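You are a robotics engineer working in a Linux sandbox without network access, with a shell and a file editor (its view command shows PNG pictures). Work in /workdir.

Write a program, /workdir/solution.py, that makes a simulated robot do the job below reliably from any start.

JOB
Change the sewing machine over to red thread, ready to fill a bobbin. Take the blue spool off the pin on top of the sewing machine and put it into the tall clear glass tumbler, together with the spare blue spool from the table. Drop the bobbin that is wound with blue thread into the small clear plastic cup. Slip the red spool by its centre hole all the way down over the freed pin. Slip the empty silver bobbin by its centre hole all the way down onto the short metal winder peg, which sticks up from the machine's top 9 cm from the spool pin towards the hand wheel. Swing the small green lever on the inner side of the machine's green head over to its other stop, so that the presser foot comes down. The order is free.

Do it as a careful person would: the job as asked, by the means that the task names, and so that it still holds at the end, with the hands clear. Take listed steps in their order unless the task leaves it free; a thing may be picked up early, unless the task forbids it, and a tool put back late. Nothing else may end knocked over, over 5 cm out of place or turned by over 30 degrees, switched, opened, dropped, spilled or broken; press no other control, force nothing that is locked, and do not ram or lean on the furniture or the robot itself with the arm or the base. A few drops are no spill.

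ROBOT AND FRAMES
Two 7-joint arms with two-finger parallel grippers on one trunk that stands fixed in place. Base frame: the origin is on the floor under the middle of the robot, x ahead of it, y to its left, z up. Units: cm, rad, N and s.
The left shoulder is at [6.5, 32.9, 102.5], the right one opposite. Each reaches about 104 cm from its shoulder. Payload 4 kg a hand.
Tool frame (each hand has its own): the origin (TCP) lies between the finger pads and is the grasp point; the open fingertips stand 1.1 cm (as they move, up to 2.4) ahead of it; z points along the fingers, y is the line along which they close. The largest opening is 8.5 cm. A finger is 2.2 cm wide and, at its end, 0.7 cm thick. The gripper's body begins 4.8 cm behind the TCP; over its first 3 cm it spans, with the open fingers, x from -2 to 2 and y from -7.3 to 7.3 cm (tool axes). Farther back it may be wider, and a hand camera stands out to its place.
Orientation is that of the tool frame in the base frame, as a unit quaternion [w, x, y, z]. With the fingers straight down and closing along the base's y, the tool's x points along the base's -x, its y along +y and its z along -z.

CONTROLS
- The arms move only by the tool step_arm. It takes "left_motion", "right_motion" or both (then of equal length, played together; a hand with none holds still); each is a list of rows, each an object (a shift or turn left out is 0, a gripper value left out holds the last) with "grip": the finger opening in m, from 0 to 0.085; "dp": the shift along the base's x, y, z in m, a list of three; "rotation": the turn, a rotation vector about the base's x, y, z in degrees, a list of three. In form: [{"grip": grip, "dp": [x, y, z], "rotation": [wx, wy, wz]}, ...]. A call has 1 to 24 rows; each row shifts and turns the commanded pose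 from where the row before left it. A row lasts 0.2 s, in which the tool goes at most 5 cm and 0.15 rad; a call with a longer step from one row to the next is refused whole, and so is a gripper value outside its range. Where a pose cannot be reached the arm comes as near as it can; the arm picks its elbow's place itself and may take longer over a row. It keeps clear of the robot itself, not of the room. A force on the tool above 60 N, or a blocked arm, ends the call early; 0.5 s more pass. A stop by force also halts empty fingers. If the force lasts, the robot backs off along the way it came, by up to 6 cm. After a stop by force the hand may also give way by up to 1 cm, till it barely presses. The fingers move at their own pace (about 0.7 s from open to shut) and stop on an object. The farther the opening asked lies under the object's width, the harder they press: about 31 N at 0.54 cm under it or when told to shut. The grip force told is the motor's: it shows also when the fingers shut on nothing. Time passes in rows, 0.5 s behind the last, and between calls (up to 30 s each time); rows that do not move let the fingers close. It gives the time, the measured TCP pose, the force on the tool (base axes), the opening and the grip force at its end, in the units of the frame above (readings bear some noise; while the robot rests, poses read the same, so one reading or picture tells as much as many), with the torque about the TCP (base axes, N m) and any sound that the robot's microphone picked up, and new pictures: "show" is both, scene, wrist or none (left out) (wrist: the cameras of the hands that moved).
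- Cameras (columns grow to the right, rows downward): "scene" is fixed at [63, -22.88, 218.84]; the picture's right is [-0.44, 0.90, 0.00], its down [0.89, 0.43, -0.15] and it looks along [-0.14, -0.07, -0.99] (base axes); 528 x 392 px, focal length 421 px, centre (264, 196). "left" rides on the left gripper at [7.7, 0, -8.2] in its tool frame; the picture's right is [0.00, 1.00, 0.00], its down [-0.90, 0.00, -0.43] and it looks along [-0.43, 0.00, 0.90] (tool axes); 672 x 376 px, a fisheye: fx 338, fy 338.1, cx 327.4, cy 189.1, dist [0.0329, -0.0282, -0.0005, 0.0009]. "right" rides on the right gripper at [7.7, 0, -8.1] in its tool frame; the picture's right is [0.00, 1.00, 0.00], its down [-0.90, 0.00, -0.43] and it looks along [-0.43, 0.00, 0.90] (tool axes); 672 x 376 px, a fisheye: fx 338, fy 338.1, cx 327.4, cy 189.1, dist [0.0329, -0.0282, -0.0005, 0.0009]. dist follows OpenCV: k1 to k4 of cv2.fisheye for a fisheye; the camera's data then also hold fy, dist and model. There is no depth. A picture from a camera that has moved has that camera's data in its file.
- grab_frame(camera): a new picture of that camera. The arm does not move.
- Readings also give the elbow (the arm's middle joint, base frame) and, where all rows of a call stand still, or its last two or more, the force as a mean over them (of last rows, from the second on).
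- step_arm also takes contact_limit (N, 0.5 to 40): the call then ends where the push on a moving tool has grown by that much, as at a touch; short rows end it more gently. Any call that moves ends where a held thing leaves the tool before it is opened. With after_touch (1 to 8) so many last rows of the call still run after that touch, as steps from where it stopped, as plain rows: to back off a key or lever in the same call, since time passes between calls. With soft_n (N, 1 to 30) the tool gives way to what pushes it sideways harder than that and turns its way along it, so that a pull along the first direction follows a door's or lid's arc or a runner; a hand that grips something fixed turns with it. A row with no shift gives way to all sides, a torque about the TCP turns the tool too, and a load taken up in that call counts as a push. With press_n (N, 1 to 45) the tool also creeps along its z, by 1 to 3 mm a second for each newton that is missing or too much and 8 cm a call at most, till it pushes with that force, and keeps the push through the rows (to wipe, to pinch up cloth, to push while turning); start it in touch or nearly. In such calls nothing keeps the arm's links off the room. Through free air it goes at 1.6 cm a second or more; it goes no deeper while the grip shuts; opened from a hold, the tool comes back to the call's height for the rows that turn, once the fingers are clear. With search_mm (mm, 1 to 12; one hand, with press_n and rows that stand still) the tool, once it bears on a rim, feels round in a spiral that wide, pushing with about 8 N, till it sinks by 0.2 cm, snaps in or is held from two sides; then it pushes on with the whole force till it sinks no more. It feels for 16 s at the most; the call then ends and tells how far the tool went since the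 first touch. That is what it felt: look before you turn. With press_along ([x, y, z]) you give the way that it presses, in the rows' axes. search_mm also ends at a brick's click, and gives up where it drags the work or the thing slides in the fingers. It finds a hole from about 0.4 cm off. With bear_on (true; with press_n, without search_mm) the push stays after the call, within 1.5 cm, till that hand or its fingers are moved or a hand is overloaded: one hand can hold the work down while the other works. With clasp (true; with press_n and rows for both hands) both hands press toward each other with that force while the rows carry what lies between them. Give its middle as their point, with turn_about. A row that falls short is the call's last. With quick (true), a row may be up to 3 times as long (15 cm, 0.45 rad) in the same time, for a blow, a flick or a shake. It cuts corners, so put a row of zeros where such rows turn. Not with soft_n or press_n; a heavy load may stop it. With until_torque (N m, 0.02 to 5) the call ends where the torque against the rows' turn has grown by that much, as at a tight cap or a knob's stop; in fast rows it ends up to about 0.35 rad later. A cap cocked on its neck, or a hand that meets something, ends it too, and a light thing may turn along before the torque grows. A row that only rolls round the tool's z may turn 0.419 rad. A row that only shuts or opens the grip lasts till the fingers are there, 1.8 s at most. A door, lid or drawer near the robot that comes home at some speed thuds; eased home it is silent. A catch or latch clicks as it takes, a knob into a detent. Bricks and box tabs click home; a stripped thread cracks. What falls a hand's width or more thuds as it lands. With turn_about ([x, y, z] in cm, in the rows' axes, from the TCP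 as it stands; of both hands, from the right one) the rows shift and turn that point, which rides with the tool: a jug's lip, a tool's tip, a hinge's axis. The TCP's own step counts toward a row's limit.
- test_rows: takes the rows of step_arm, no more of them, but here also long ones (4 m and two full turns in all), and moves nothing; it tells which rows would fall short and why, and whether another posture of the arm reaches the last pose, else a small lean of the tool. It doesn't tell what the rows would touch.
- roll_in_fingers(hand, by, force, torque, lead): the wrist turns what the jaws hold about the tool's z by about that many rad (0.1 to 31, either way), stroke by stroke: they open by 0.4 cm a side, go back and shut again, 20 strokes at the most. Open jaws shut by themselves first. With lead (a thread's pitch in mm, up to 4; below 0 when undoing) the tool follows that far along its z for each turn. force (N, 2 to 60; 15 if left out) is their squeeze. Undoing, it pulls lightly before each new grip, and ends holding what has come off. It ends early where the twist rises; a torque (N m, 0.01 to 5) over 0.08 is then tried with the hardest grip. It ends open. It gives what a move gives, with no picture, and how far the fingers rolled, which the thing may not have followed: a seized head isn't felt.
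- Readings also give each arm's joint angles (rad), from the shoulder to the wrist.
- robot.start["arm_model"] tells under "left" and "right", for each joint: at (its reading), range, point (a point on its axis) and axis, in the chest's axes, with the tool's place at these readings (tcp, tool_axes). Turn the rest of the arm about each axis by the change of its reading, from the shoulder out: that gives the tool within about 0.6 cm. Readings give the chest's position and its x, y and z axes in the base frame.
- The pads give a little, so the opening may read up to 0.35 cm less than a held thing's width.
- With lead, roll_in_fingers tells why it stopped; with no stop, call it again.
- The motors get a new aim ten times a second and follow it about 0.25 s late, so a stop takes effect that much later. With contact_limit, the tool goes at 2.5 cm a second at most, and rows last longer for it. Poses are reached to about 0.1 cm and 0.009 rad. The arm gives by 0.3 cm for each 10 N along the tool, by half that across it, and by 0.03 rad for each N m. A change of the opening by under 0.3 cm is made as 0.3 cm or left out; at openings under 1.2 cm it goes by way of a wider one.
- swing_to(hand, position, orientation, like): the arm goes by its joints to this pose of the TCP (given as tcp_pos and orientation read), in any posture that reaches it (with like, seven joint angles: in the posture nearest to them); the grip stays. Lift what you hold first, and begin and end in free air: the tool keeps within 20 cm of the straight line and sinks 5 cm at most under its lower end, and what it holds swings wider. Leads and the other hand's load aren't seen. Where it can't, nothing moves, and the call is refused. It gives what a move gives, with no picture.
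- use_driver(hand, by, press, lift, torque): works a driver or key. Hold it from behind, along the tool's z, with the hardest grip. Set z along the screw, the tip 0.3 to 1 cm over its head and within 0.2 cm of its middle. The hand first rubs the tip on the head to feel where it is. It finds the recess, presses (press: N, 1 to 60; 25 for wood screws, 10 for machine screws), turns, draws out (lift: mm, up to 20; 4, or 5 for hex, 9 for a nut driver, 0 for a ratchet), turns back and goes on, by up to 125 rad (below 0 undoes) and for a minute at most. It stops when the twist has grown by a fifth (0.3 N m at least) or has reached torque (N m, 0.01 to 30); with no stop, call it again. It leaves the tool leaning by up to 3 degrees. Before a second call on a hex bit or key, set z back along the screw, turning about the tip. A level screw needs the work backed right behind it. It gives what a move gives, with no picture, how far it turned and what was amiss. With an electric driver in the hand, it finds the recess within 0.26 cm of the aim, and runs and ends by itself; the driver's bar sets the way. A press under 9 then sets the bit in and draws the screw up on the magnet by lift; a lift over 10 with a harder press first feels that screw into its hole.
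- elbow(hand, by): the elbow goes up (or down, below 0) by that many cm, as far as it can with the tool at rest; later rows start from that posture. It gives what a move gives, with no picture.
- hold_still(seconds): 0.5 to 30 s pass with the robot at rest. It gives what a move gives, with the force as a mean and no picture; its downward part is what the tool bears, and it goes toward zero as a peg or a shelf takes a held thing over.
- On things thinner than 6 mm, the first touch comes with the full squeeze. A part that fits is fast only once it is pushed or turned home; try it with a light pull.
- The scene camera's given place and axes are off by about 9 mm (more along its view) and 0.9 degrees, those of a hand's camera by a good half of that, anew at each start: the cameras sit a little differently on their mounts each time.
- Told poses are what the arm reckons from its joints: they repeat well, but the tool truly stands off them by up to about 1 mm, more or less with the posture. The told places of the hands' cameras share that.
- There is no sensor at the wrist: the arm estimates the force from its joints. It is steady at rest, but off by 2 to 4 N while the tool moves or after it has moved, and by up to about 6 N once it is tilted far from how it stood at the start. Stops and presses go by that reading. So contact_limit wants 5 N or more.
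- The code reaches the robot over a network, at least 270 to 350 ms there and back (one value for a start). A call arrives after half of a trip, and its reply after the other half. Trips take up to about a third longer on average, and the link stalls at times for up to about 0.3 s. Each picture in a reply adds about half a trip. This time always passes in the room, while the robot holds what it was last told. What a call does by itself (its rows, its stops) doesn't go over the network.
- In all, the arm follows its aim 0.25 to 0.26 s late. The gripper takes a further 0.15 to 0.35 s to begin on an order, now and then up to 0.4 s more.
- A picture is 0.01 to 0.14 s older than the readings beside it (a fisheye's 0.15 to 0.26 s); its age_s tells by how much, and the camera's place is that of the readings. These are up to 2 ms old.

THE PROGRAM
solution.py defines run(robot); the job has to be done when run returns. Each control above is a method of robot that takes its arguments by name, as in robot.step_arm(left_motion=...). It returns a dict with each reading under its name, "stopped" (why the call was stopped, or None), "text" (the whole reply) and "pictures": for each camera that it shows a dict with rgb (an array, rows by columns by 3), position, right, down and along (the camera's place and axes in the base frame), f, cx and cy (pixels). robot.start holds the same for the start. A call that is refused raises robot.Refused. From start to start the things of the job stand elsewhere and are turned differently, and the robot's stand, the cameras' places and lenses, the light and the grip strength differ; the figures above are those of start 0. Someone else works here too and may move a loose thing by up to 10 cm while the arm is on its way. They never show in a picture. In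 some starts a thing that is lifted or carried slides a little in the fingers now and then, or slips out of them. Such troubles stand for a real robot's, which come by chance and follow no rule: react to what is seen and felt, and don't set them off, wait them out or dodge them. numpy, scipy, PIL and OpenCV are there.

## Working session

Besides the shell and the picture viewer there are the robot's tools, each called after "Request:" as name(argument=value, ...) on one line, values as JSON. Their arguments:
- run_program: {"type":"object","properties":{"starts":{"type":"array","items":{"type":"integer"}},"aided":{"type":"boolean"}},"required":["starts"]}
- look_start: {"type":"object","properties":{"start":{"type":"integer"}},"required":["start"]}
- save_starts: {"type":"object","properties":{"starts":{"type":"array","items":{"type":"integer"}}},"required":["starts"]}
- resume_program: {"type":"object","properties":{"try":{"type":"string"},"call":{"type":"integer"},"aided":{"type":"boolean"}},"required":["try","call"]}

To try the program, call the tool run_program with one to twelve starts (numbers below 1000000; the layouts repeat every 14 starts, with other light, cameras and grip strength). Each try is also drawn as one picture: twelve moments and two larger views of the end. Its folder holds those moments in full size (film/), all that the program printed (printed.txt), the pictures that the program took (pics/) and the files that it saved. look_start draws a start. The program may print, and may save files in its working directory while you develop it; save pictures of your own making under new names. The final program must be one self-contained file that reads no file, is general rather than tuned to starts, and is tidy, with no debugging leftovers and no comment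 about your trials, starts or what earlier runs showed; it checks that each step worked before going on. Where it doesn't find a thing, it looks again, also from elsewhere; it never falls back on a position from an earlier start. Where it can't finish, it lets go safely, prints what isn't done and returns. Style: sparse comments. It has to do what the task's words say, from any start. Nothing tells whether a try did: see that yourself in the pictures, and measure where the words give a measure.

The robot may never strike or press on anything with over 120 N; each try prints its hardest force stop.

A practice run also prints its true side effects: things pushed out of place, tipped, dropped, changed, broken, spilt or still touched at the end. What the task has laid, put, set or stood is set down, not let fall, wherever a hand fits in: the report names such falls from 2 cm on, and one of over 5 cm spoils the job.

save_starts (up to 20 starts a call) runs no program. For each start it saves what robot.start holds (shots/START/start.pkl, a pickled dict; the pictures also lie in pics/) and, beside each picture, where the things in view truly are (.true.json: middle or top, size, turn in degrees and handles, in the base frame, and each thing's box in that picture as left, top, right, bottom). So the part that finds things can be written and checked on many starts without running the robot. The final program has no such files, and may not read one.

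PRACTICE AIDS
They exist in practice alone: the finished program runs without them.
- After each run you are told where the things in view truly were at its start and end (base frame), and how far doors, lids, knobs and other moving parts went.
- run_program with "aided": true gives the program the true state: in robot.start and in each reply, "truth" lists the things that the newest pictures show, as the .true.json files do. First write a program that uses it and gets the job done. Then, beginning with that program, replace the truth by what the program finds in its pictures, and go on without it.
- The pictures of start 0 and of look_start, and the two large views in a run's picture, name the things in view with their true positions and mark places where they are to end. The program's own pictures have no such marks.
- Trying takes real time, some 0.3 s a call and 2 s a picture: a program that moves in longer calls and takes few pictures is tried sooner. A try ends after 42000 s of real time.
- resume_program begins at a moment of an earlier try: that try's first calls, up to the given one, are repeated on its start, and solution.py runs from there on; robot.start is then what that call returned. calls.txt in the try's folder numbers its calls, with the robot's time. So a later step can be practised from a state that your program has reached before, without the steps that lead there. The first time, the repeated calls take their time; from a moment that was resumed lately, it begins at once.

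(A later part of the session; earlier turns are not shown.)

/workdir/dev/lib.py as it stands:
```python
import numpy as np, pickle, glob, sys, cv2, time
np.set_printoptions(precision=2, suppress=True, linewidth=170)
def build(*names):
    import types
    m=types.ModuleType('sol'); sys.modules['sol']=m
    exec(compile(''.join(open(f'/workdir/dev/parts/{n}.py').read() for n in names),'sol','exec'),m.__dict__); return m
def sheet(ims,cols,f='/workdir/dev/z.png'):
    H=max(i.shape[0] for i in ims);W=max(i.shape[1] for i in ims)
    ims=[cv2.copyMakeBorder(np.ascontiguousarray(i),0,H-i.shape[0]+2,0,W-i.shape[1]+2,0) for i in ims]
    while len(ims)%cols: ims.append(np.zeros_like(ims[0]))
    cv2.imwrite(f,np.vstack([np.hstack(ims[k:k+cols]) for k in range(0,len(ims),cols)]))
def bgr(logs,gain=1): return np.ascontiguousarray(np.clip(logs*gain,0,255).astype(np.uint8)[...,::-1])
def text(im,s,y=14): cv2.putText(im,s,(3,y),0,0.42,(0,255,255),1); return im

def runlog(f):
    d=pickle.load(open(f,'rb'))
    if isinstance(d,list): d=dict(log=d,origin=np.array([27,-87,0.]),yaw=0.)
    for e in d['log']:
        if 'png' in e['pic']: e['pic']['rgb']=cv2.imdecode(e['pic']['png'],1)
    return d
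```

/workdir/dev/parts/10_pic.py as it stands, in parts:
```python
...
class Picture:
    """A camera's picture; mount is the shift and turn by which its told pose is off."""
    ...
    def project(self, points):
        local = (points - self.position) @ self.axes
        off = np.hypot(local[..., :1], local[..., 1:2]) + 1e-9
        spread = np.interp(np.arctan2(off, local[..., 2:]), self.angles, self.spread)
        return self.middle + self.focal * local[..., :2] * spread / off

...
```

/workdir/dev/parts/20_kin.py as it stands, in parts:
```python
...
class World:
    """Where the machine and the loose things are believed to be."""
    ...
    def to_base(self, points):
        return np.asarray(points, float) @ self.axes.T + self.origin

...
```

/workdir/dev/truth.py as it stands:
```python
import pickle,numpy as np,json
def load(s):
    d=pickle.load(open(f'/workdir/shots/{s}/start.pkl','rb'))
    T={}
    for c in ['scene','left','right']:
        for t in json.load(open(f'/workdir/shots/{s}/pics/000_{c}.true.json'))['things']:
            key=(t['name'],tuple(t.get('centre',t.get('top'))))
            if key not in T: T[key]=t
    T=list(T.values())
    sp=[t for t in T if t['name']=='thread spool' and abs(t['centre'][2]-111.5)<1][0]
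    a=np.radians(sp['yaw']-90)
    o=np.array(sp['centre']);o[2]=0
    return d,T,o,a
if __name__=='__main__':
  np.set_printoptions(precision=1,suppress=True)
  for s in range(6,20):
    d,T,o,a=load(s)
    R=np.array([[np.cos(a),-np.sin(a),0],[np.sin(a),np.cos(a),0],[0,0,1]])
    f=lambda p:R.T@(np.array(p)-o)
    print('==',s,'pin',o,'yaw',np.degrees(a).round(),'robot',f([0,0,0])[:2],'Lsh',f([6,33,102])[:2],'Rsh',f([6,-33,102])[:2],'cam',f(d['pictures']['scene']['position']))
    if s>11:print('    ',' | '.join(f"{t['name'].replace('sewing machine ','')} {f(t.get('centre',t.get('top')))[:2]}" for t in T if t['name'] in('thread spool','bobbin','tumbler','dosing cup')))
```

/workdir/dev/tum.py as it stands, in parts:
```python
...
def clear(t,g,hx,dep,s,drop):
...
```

View /workdir/dev/z2.png

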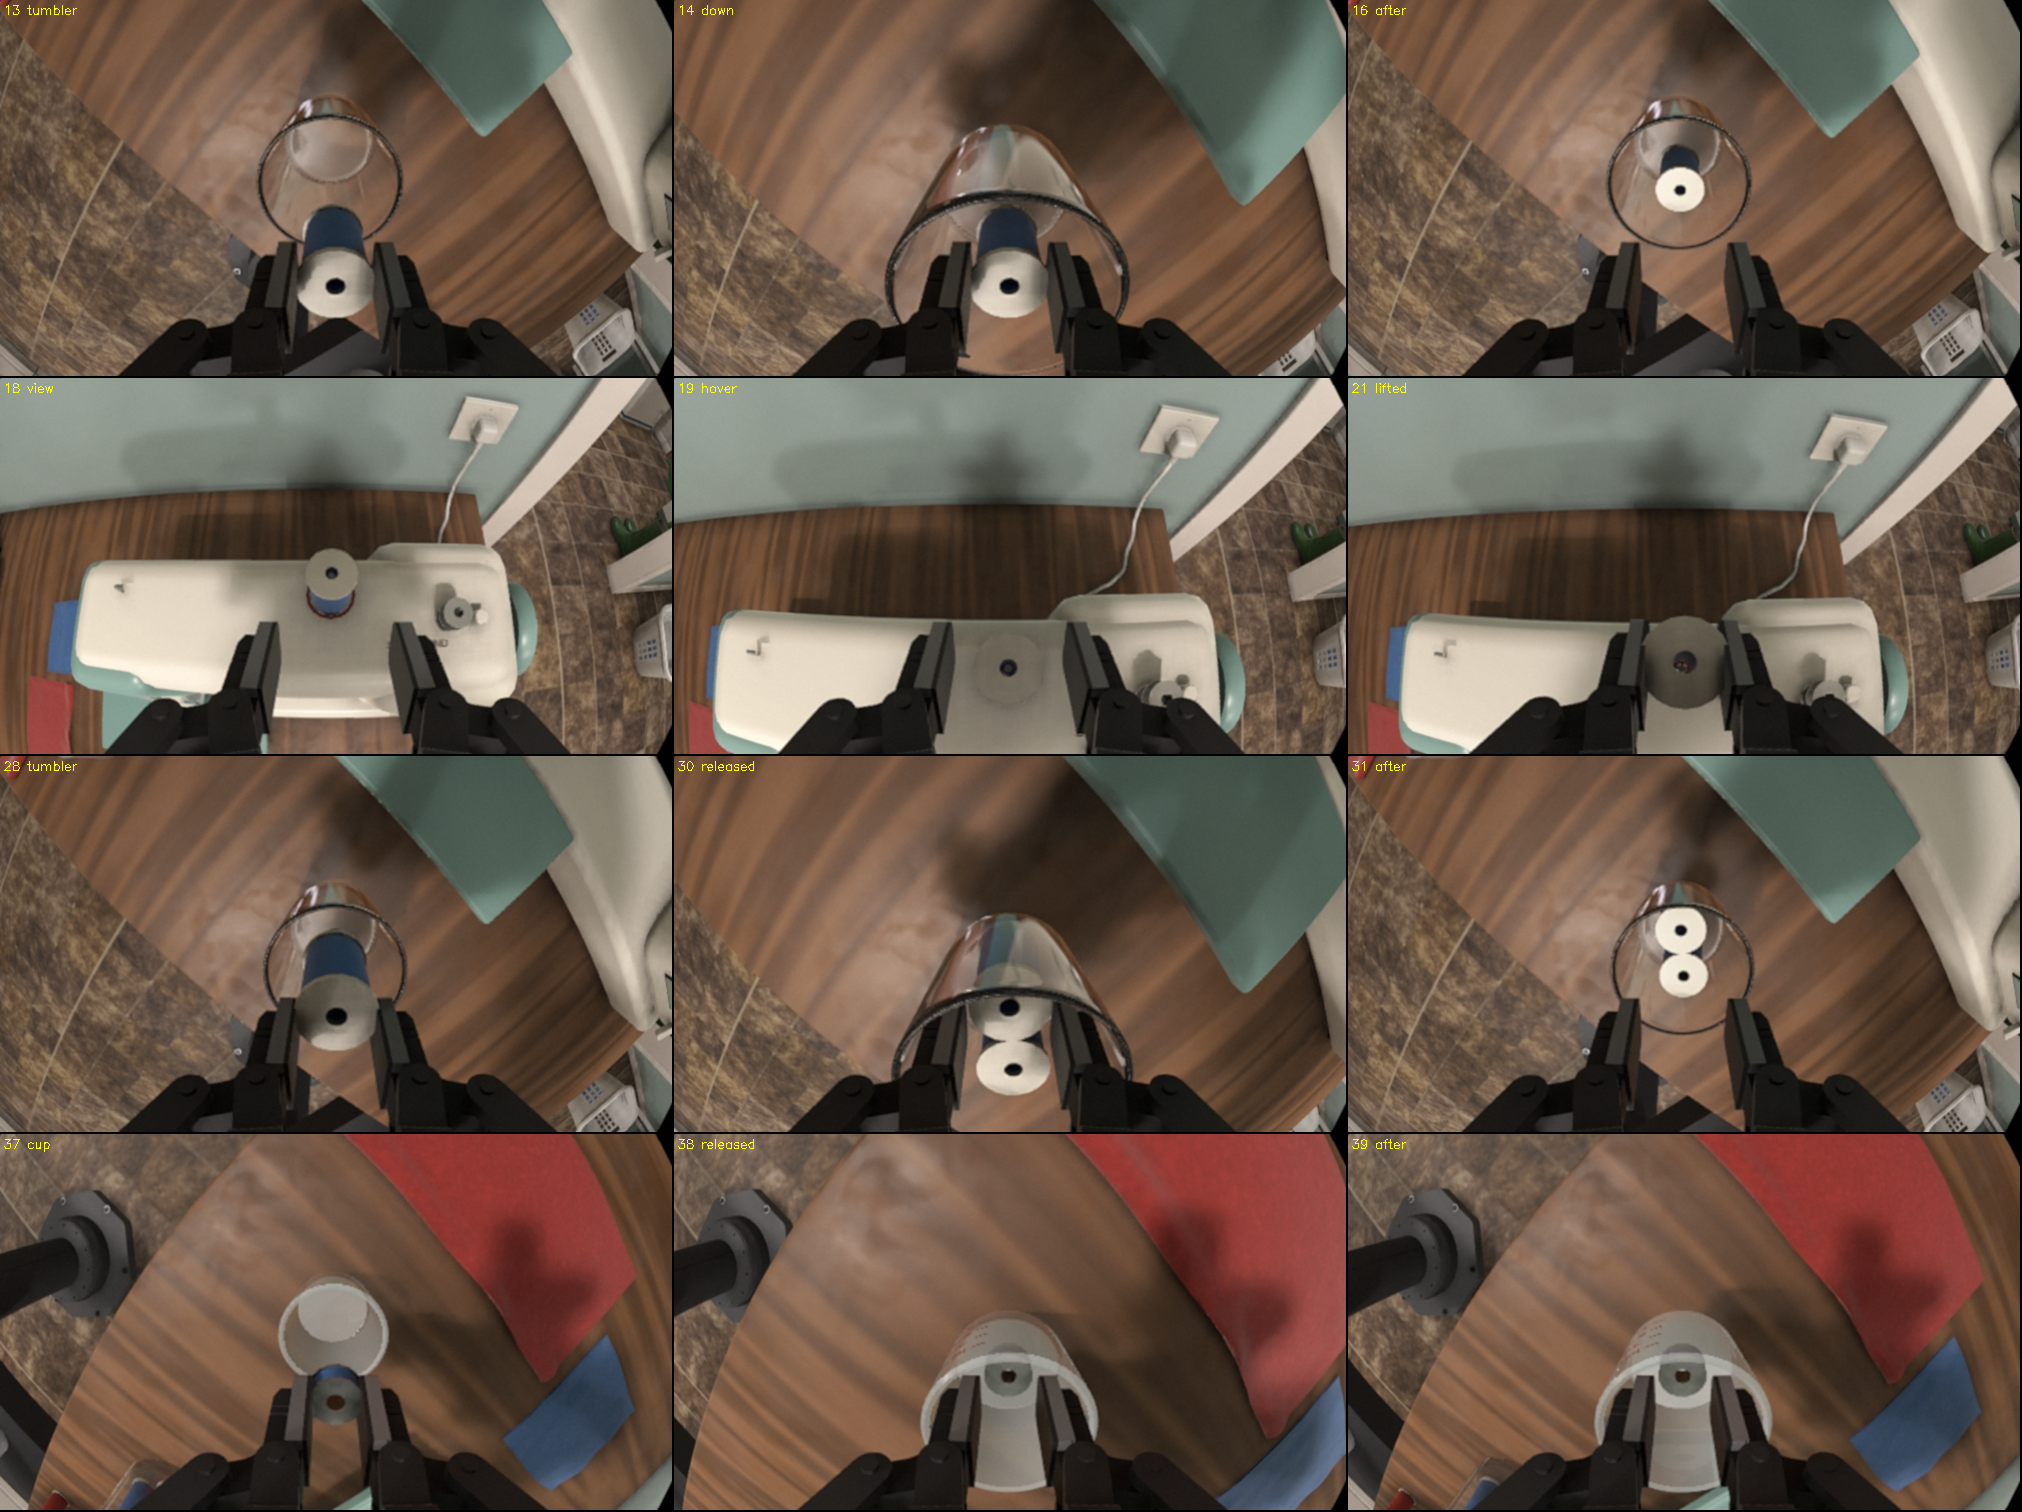

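View /workdir/dev/z.png

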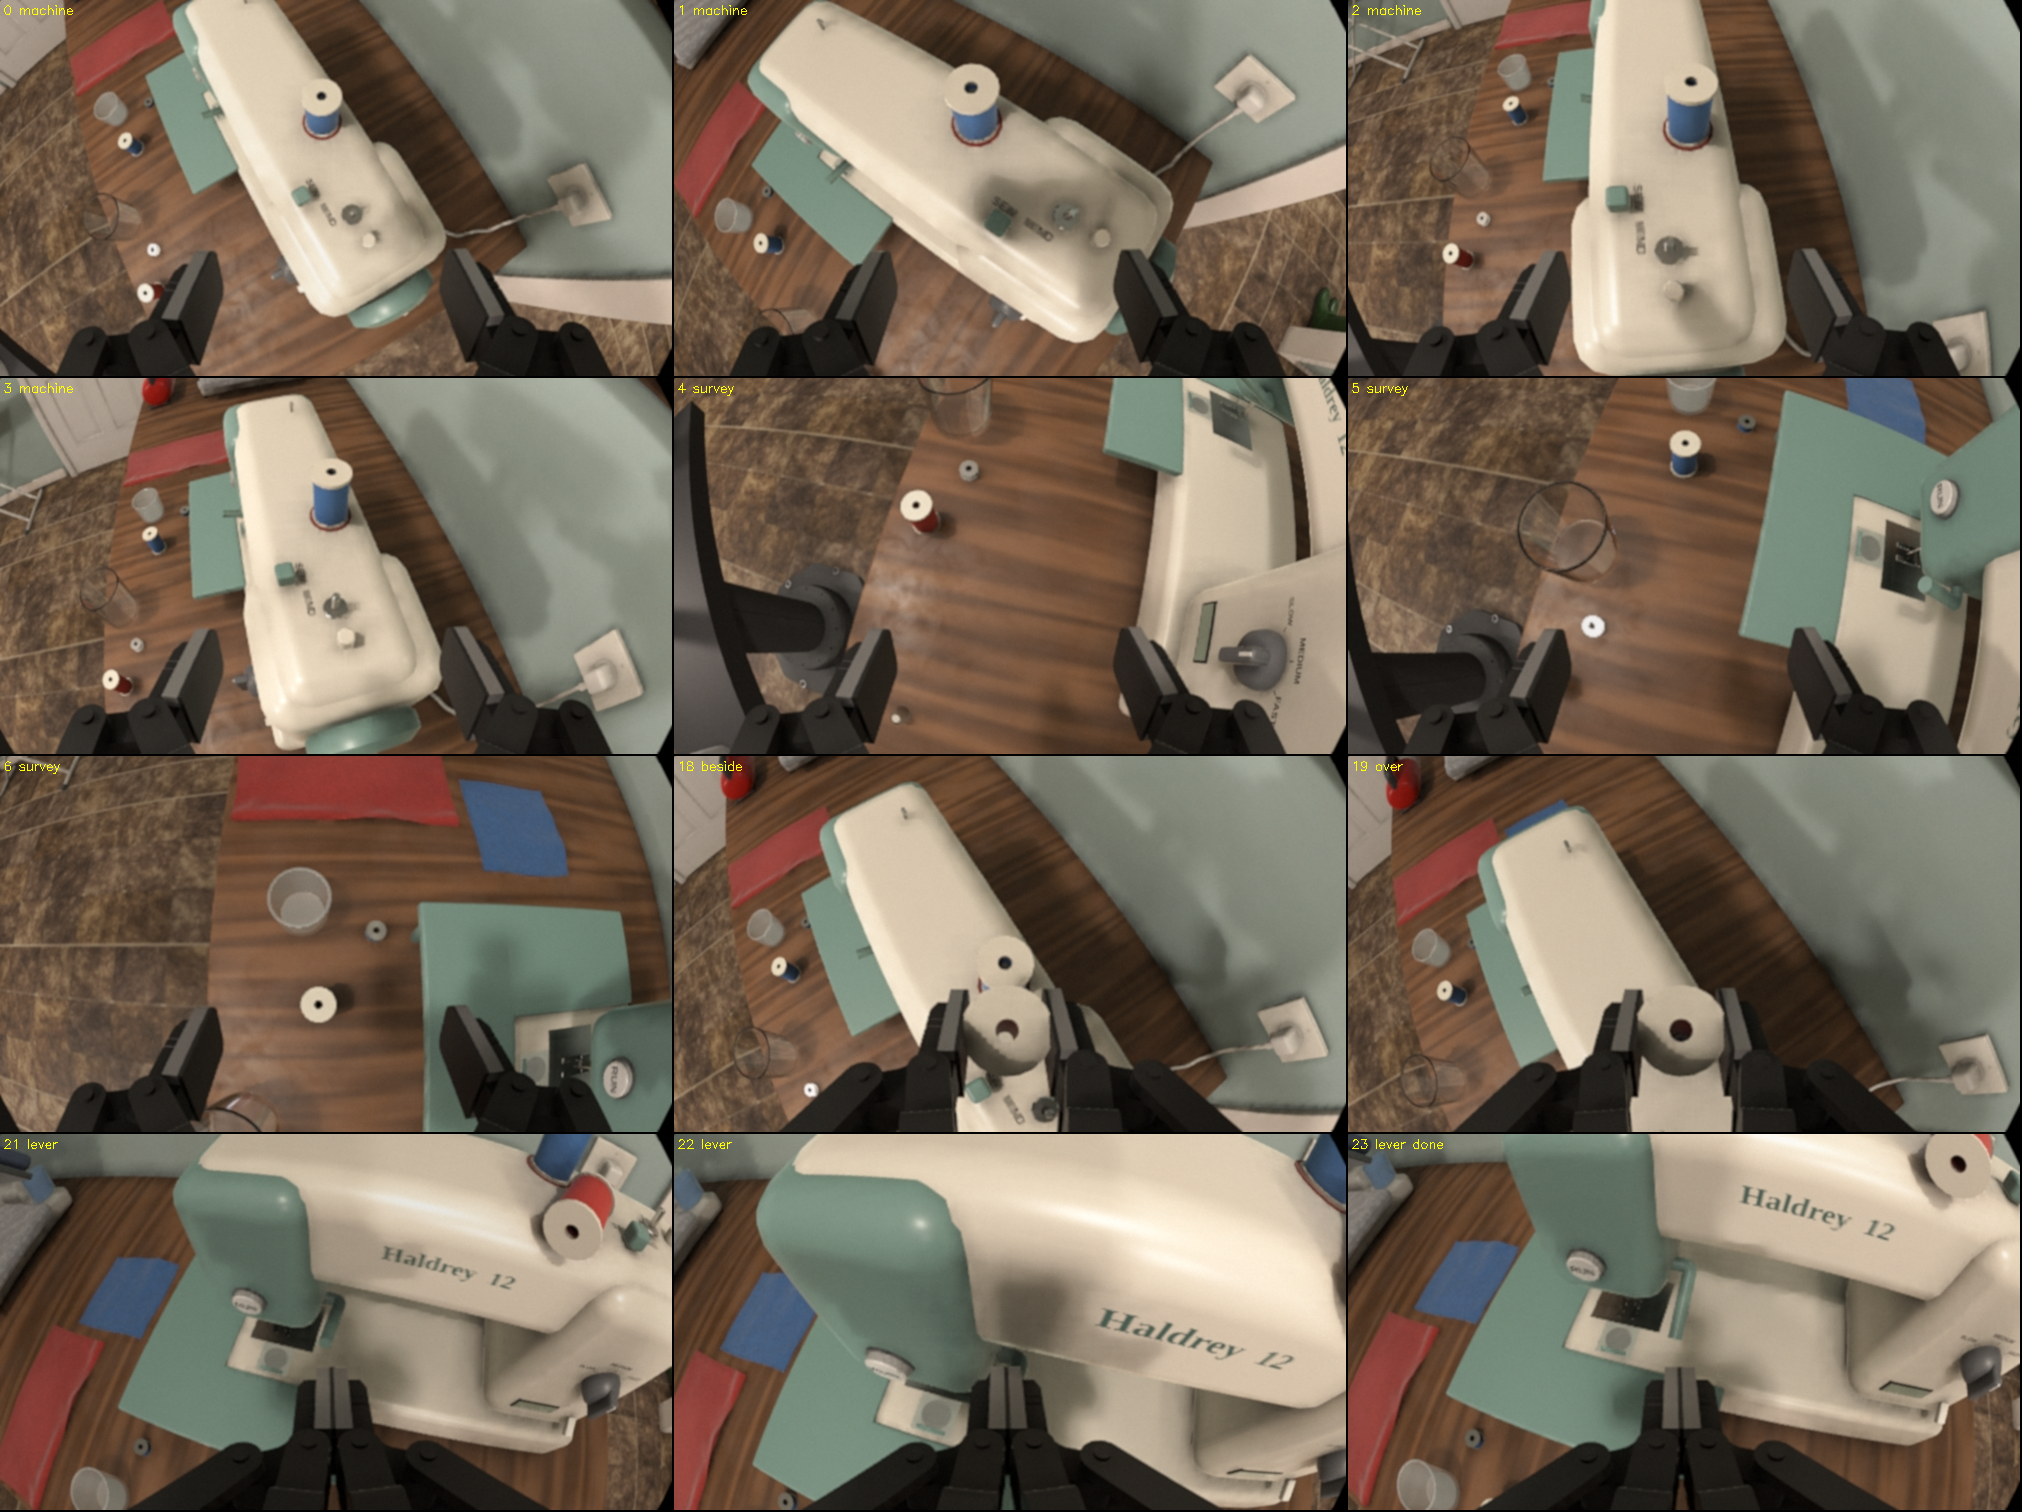

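```bash
cd /workdir/dev; cat > b2.py <<'E'
from lib import *
S=build('00_head','10_pic','20_kin','25_see')
d=runlog('../runs/013_start1/log.pkl'); W=S.World(d['origin'],d['yaw'])
ims=[]
for k in (0,1,2,3,18):
    p=S.Picture(d['log'][k]['pic']); u=p.project(W.to_base([-8.5,2,109.8]))
    x,y=u.astype(int); im=bgr(cv2.copyMakeBorder(p.rgb,40,40,40,40,0)[y:y+80,x:x+80]); ims.append(cv2.resize(im,None,fx=5,fy=5,interpolation=cv2.INTER_CUBIC))
sheet(ims,5)
E
python3 b2.py; python3 tum.py; python3 truth.py
```

```text
-1.55 -10 drop 0.3: 0.32 lean 10 hx -0.70 | drop 0.8: 0.35 lean 10 hx -0.70 | drop 1.4: 0.39 lean 10 hx -0.70
-1.55 0 drop 0.3: 0.31 lean 10 hx -0.70 | drop 0.8: 0.34 lean 10 hx -0.70 | drop 1.4: 0.38 lean 10 hx -0.70
-1.55 8 drop 0.3: 0.30 lean 10 hx -0.70 | drop 0.8: 0.33 lean 10 hx -0.70 | drop 1.4: 0.37 lean 10 hx -0.70
-1.55 15 drop 0.3: 0.20 lean 10 hx -0.70 | drop 0.8: 0.26 lean 10 hx -0.70 | drop 1.4: 0.32 lean 10 hx -0.70
-1.55 22 drop 0.3: 0.04 lean 10 hx -0.70 | drop 0.8: 0.13 lean 10 hx -0.70 | drop 1.4: 0.23 lean 10 hx -0.70
-1.55 28 drop 0.3: -0.15 lean 10 hx -0.70 | drop 0.8: 0.01 lean 10 hx -0.70 | drop 1.4: 0.15 lean 10 hx -0.70
-1.55 34 drop 0.3: -1.17 lean 10 hx -0.70 | drop 0.8: -0.15 lean 10 hx -0.70 | drop 1.4: 0.04 lean 10 hx -0.70
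1.6 -10 drop 0.3: -0.12 lean 0 hx 0.70 | drop 0.8: -0.07 lean 0 hx 0.70 | drop 1.4: -0.01 lean 0 hx 0.70
1.6 0 drop 0.3: -0.01 lean 0 hx 0.70 | drop 0.8: 0.02 lean 0 hx 0.70 | drop 1.4: 0.06 lean 0 hx 0.70
1.6 8 drop 0.3: 0.01 lean 0 hx 0.70 | drop 0.8: 0.04 lean 0 hx 0.70 | drop 1.4: 0.07 lean 0 hx 0.70
1.6 15 drop 0.3: 0.02 lean 0 hx 0.70 | drop 0.8: 0.05 lean 0 hx 0.70 | drop 1.4: 0.09 lean 0 hx 0.70
1.6 22 drop 0.3: -0.28 lean 0 hx 0.35 | drop 0.8: 0.06 lean 0 hx 0.70 | drop 1.4: 0.10 lean 0 hx 0.70
1.6 28 drop 0.3: -0.44 lean 0 hx -0.35 | drop 0.8: -0.06 lean 0 hx 0.35 | drop 1.4: 0.11 lean 0 hx 0.70
1.6 34 drop 0.3: -0.63 lean 0 hx -0.70 | drop 0.8: -0.36 lean 0 hx 0.00 | drop 1.4: -0.00 lean 0 hx 0.35
== 6 pin [87. 27.  0.] yaw 90.0 robot [-27.  87.] Lsh [ 6. 81.] Rsh [-60.  81.] cam [-28.8   7.4 213.1]
== 7 pin [46.  77.1  0. ] yaw -225.0 robot [-22.  87.] Lsh [-2.9 59.5] Rsh [-49.6 106.1] cam [-32.6  21.7 222.3]
== 8 pin [ 12. -92.   0.] yaw 0.0 robot [-12.  92.] Lsh [ -6. 125.] Rsh [-6. 59.] cam [ 28.8  63.2 225.8]
== 9 pin [ 57. -57.   0.] yaw 0.0 robot [-57.  57.] Lsh [-51.  90.] Rsh [-51.  24.] cam [  2.8  63.1 217.1]
== 10 pin [ 80.6 -14.1   0. ] yaw 45.0 robot [-47.  67.] Lsh [-19.4  86.1] Rsh [-66.1  39.4] cam [-21.6  57.  205.2]
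== 11 pin [ 73.5 -14.1   0. ] yaw 45.0 robot [-42.   61.9] Lsh [-14.4  81. ] Rsh [-61.1  34.4] cam [-29.6  10.  198.9]
== 12 pin [ 47. -57.   0.] yaw 0.0 robot [-47.  57.] Lsh [-41.  90.] Rsh [-41.  24.] cam [ -9.3  31.2 216.1]
     thread spool [0. 0.] | tumbler [13.5 31.7] | thread spool [27.6 28. ] | bobbin [31.9 24.2] | dosing cup [39.8 17.6] | thread spool [-6.3 30.5] | bobbin [ 2.  23.3]
== 13 pin [ 87.7 -21.2   0. ] yaw 45.0 robot [-47.  77.] Lsh [-19.4  96.1] Rsh [-66.1  49.4] cam [ -9.6  21.6 202.9]
     thread spool [0. 0.] | tumbler [16.6 33.3] | thread spool [26.6 29.7] | bobbin [35.7 21.7] | dosing cup [35.6 32.5] | thread spool [-5.2 31.4] | bobbin [ 3.7 24.8]
== 14 pin [ 52. -52.   0.] yaw 0.0 robot [-52.  52.] Lsh [-46.  85.] Rsh [-46.  19.] cam [  7.4  63.  215.8]
     thread spool [0. 0.] | tumbler [36.9 34. ] | thread spool [26.2 29.1] | bobbin [33.1 25.1] | dosing cup [41.6 14.6] | thread spool [-5.7 32.7] | bobbin [ 5.9 31.2]
== 15 pin [ 80.6 -42.4   0. ] yaw 45.0 robot [-27.  87.] Lsh [  0.6 106.1] Rsh [-46.1  59.4] cam [-18.9  24.1 203. ]
     thread spool [0. 0.] | tumbler [12.8 35.4] | thread spool [25.3 27.9] | bobbin [33. 22.] | dosing cup [35.2 29.7] | thread spool [-1.5 35.1] | bobbin [ 5.4 32.2]
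== 16 pin [ 66.5 -63.6   0. ] yaw 45.0 robot [-2.1 92. ] Lsh [ 25.5 111.1] Rsh [-21.1  64.4] cam [-13.2  58.6 215.2]
     thread spool [0. 0.] | tumbler [16.6 33.3] | thread spool [28.2 29.1] | bobbin [30.  24.6] | dosing cup [41.2 28.6] | thread spool [-2.6 34.9] | bobbin [ 3.7 36.2]
== 17 pin [ 27. -87.   0.] yaw 0.0 robot [-27.  87.] Lsh [-21. 120.] Rsh [-21.  54.] cam [ -1.4  75.8 222.1]
     thread spool [0. 0.] | tumbler [12.8 27.2] | thread spool [29.9 31. ] | bobbin [36.3 20.9] | dosing cup [38.4 28. ] | thread spool [-7.2 35.3] | bobbin [ 9.2 34.2]
== 18 pin [ 47. -57.   0.] yaw 0.0 robot [-47.  57.] Lsh [-41.  90.] Rsh [-41.  24.] cam [  1.4  71.3 213.6]
     thread spool [0. 0.] | tumbler [16.7 34.2] | thread spool [25.  32.5] | bobbin [36.9 30.3] | dosing cup [41.2 14. ] | thread spool [-2.8 34.4] | bobbin [ 3.  27.6]
== 19 pin [ 73.5 -56.6   0. ] yaw 45.0 robot [-12.  92.] Lsh [ 15.6 111.1] Rsh [-31.   64.4] cam [ 15.7  82.7 204. ]
     thread spool [0. 0.] | tumbler [29.1 34.4] | thread spool [25.7 27. ] | bobbin [33.  24.2] | dosing cup [39.7 29.9] | thread spool [-0.6 28.6] | bobbin [ 8.1 31.6]
```

View /workdir/dev/z.png

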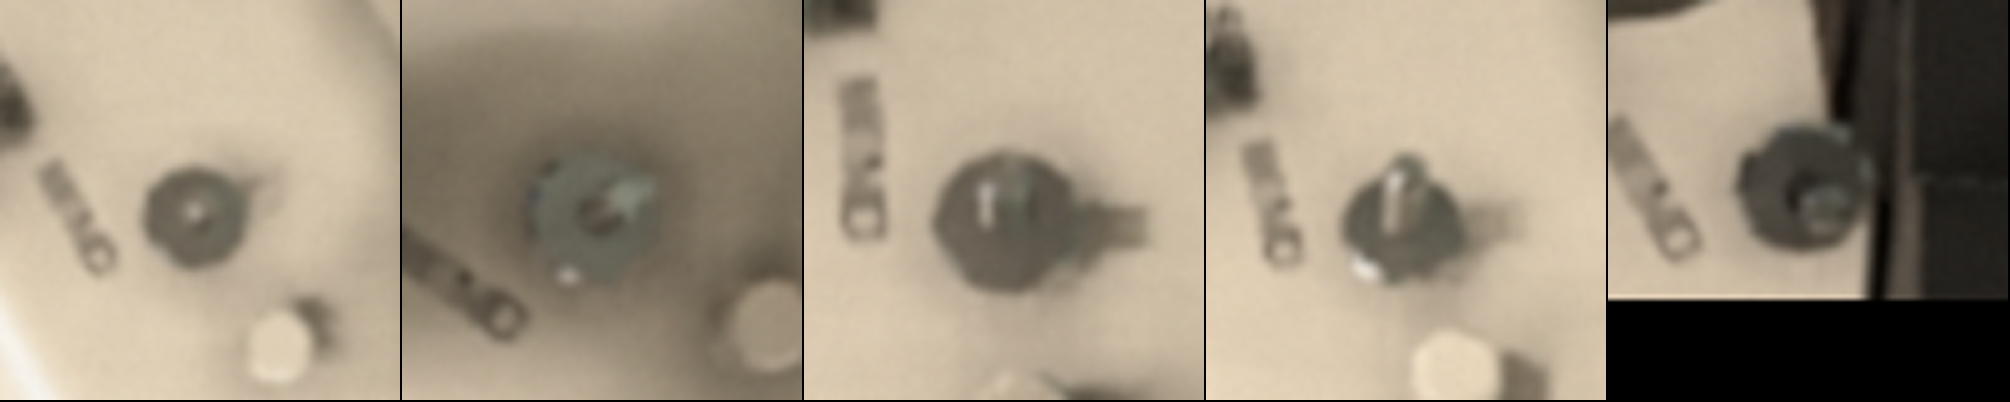

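```bash
cd /workdir/dev; cp -r parts parts_old; python3 - <<'E'
from tum import *
for s,l,hx in((-1.65,8,-.65),(1.58,0,.65),(-1.58,0,-.65)):
    out=[]
    for t in (0,8,16,22,28,34,40,46,52):
        d=next((d for d in np.arange(.3,5,.1) if clear(t,t+l,hx,.5,s,d)>0.0),9)
        out.append(f'{t}:{d:.1f}')
    print(s,l,hx,out)
for s,l,hx in((-1.65,8,-.65),(1.58,0,.65),(-1.58,0,-.65)):
  for dep in (0.5,0.9,1.3):
    print(s,dep,[f"{t}:{clear(t,t+l,hx,dep,s,0.4+(dep-.5)+max(0,t-15)*.065):.2f}" for t in (0,8,16,22,28,34,40,46,52)])
E
```

```text
-1.65 8 -0.65 ['0:0.3', '8:0.3', '16:0.3', '22:1.1', '28:1.6', '34:1.8', '40:2.1', '46:2.3', '52:2.5']
1.58 0 0.65 ['0:0.8', '8:0.5', '16:0.3', '22:0.8', '28:1.1', '34:1.5', '40:1.9', '46:2.3', '52:2.7']
-1.58 0 -0.65 ['0:0.8', '8:1.4', '16:2.3', '22:2.6', '28:2.7', '34:2.8', '40:2.9', '46:3.0', '52:3.1']
-1.65 0.5 ['0:0.22', '8:0.21', '16:0.04', '22:-0.03', '28:-0.08', '34:-0.08', '40:-0.00', '46:0.06', '52:0.19']
-1.65 0.9 ['0:0.20', '8:0.19', '16:0.01', '22:-0.06', '28:-0.11', '34:-0.11', '40:-0.03', '46:0.04', '52:0.18']
-1.65 1.3 ['0:0.18', '8:0.17', '16:-0.02', '22:-0.10', '28:-0.14', '34:-0.10', '40:-0.06', '46:0.01', '52:0.16']
1.58 0.5 ['0:-0.02', '8:-0.00', '16:0.02', '22:0.05', '28:0.09', '34:0.13', '40:0.14', '46:0.14', '52:0.12']
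1.58 0.9 ['0:-0.02', '8:-0.00', '16:0.02', '22:0.05', '28:0.09', '34:0.13', '40:0.14', '46:0.14', '52:0.12']
1.58 1.3 ['0:-0.02', '8:-0.00', '16:0.02', '22:0.05', '28:0.09', '34:0.13', '40:0.14', '46:0.14', '52:0.12']
-1.58 0.5 ['0:-0.02', '8:-0.07', '16:-0.30', '22:-0.40', '28:-0.46', '34:-0.48', '40:-0.45', '46:-0.32', '52:-0.15']
-1.58 0.9 ['0:-0.02', '8:-0.07', '16:-0.30', '22:-0.40', '28:-0.46', '34:-0.48', '40:-0.45', '46:-0.32', '52:-0.15']
-1.58 1.3 ['0:-0.02', '8:-0.07', '16:-0.30', '22:-0.40', '28:-0.46', '34:-0.48', '40:-0.45', '46:-0.32', '52:-0.15']
```

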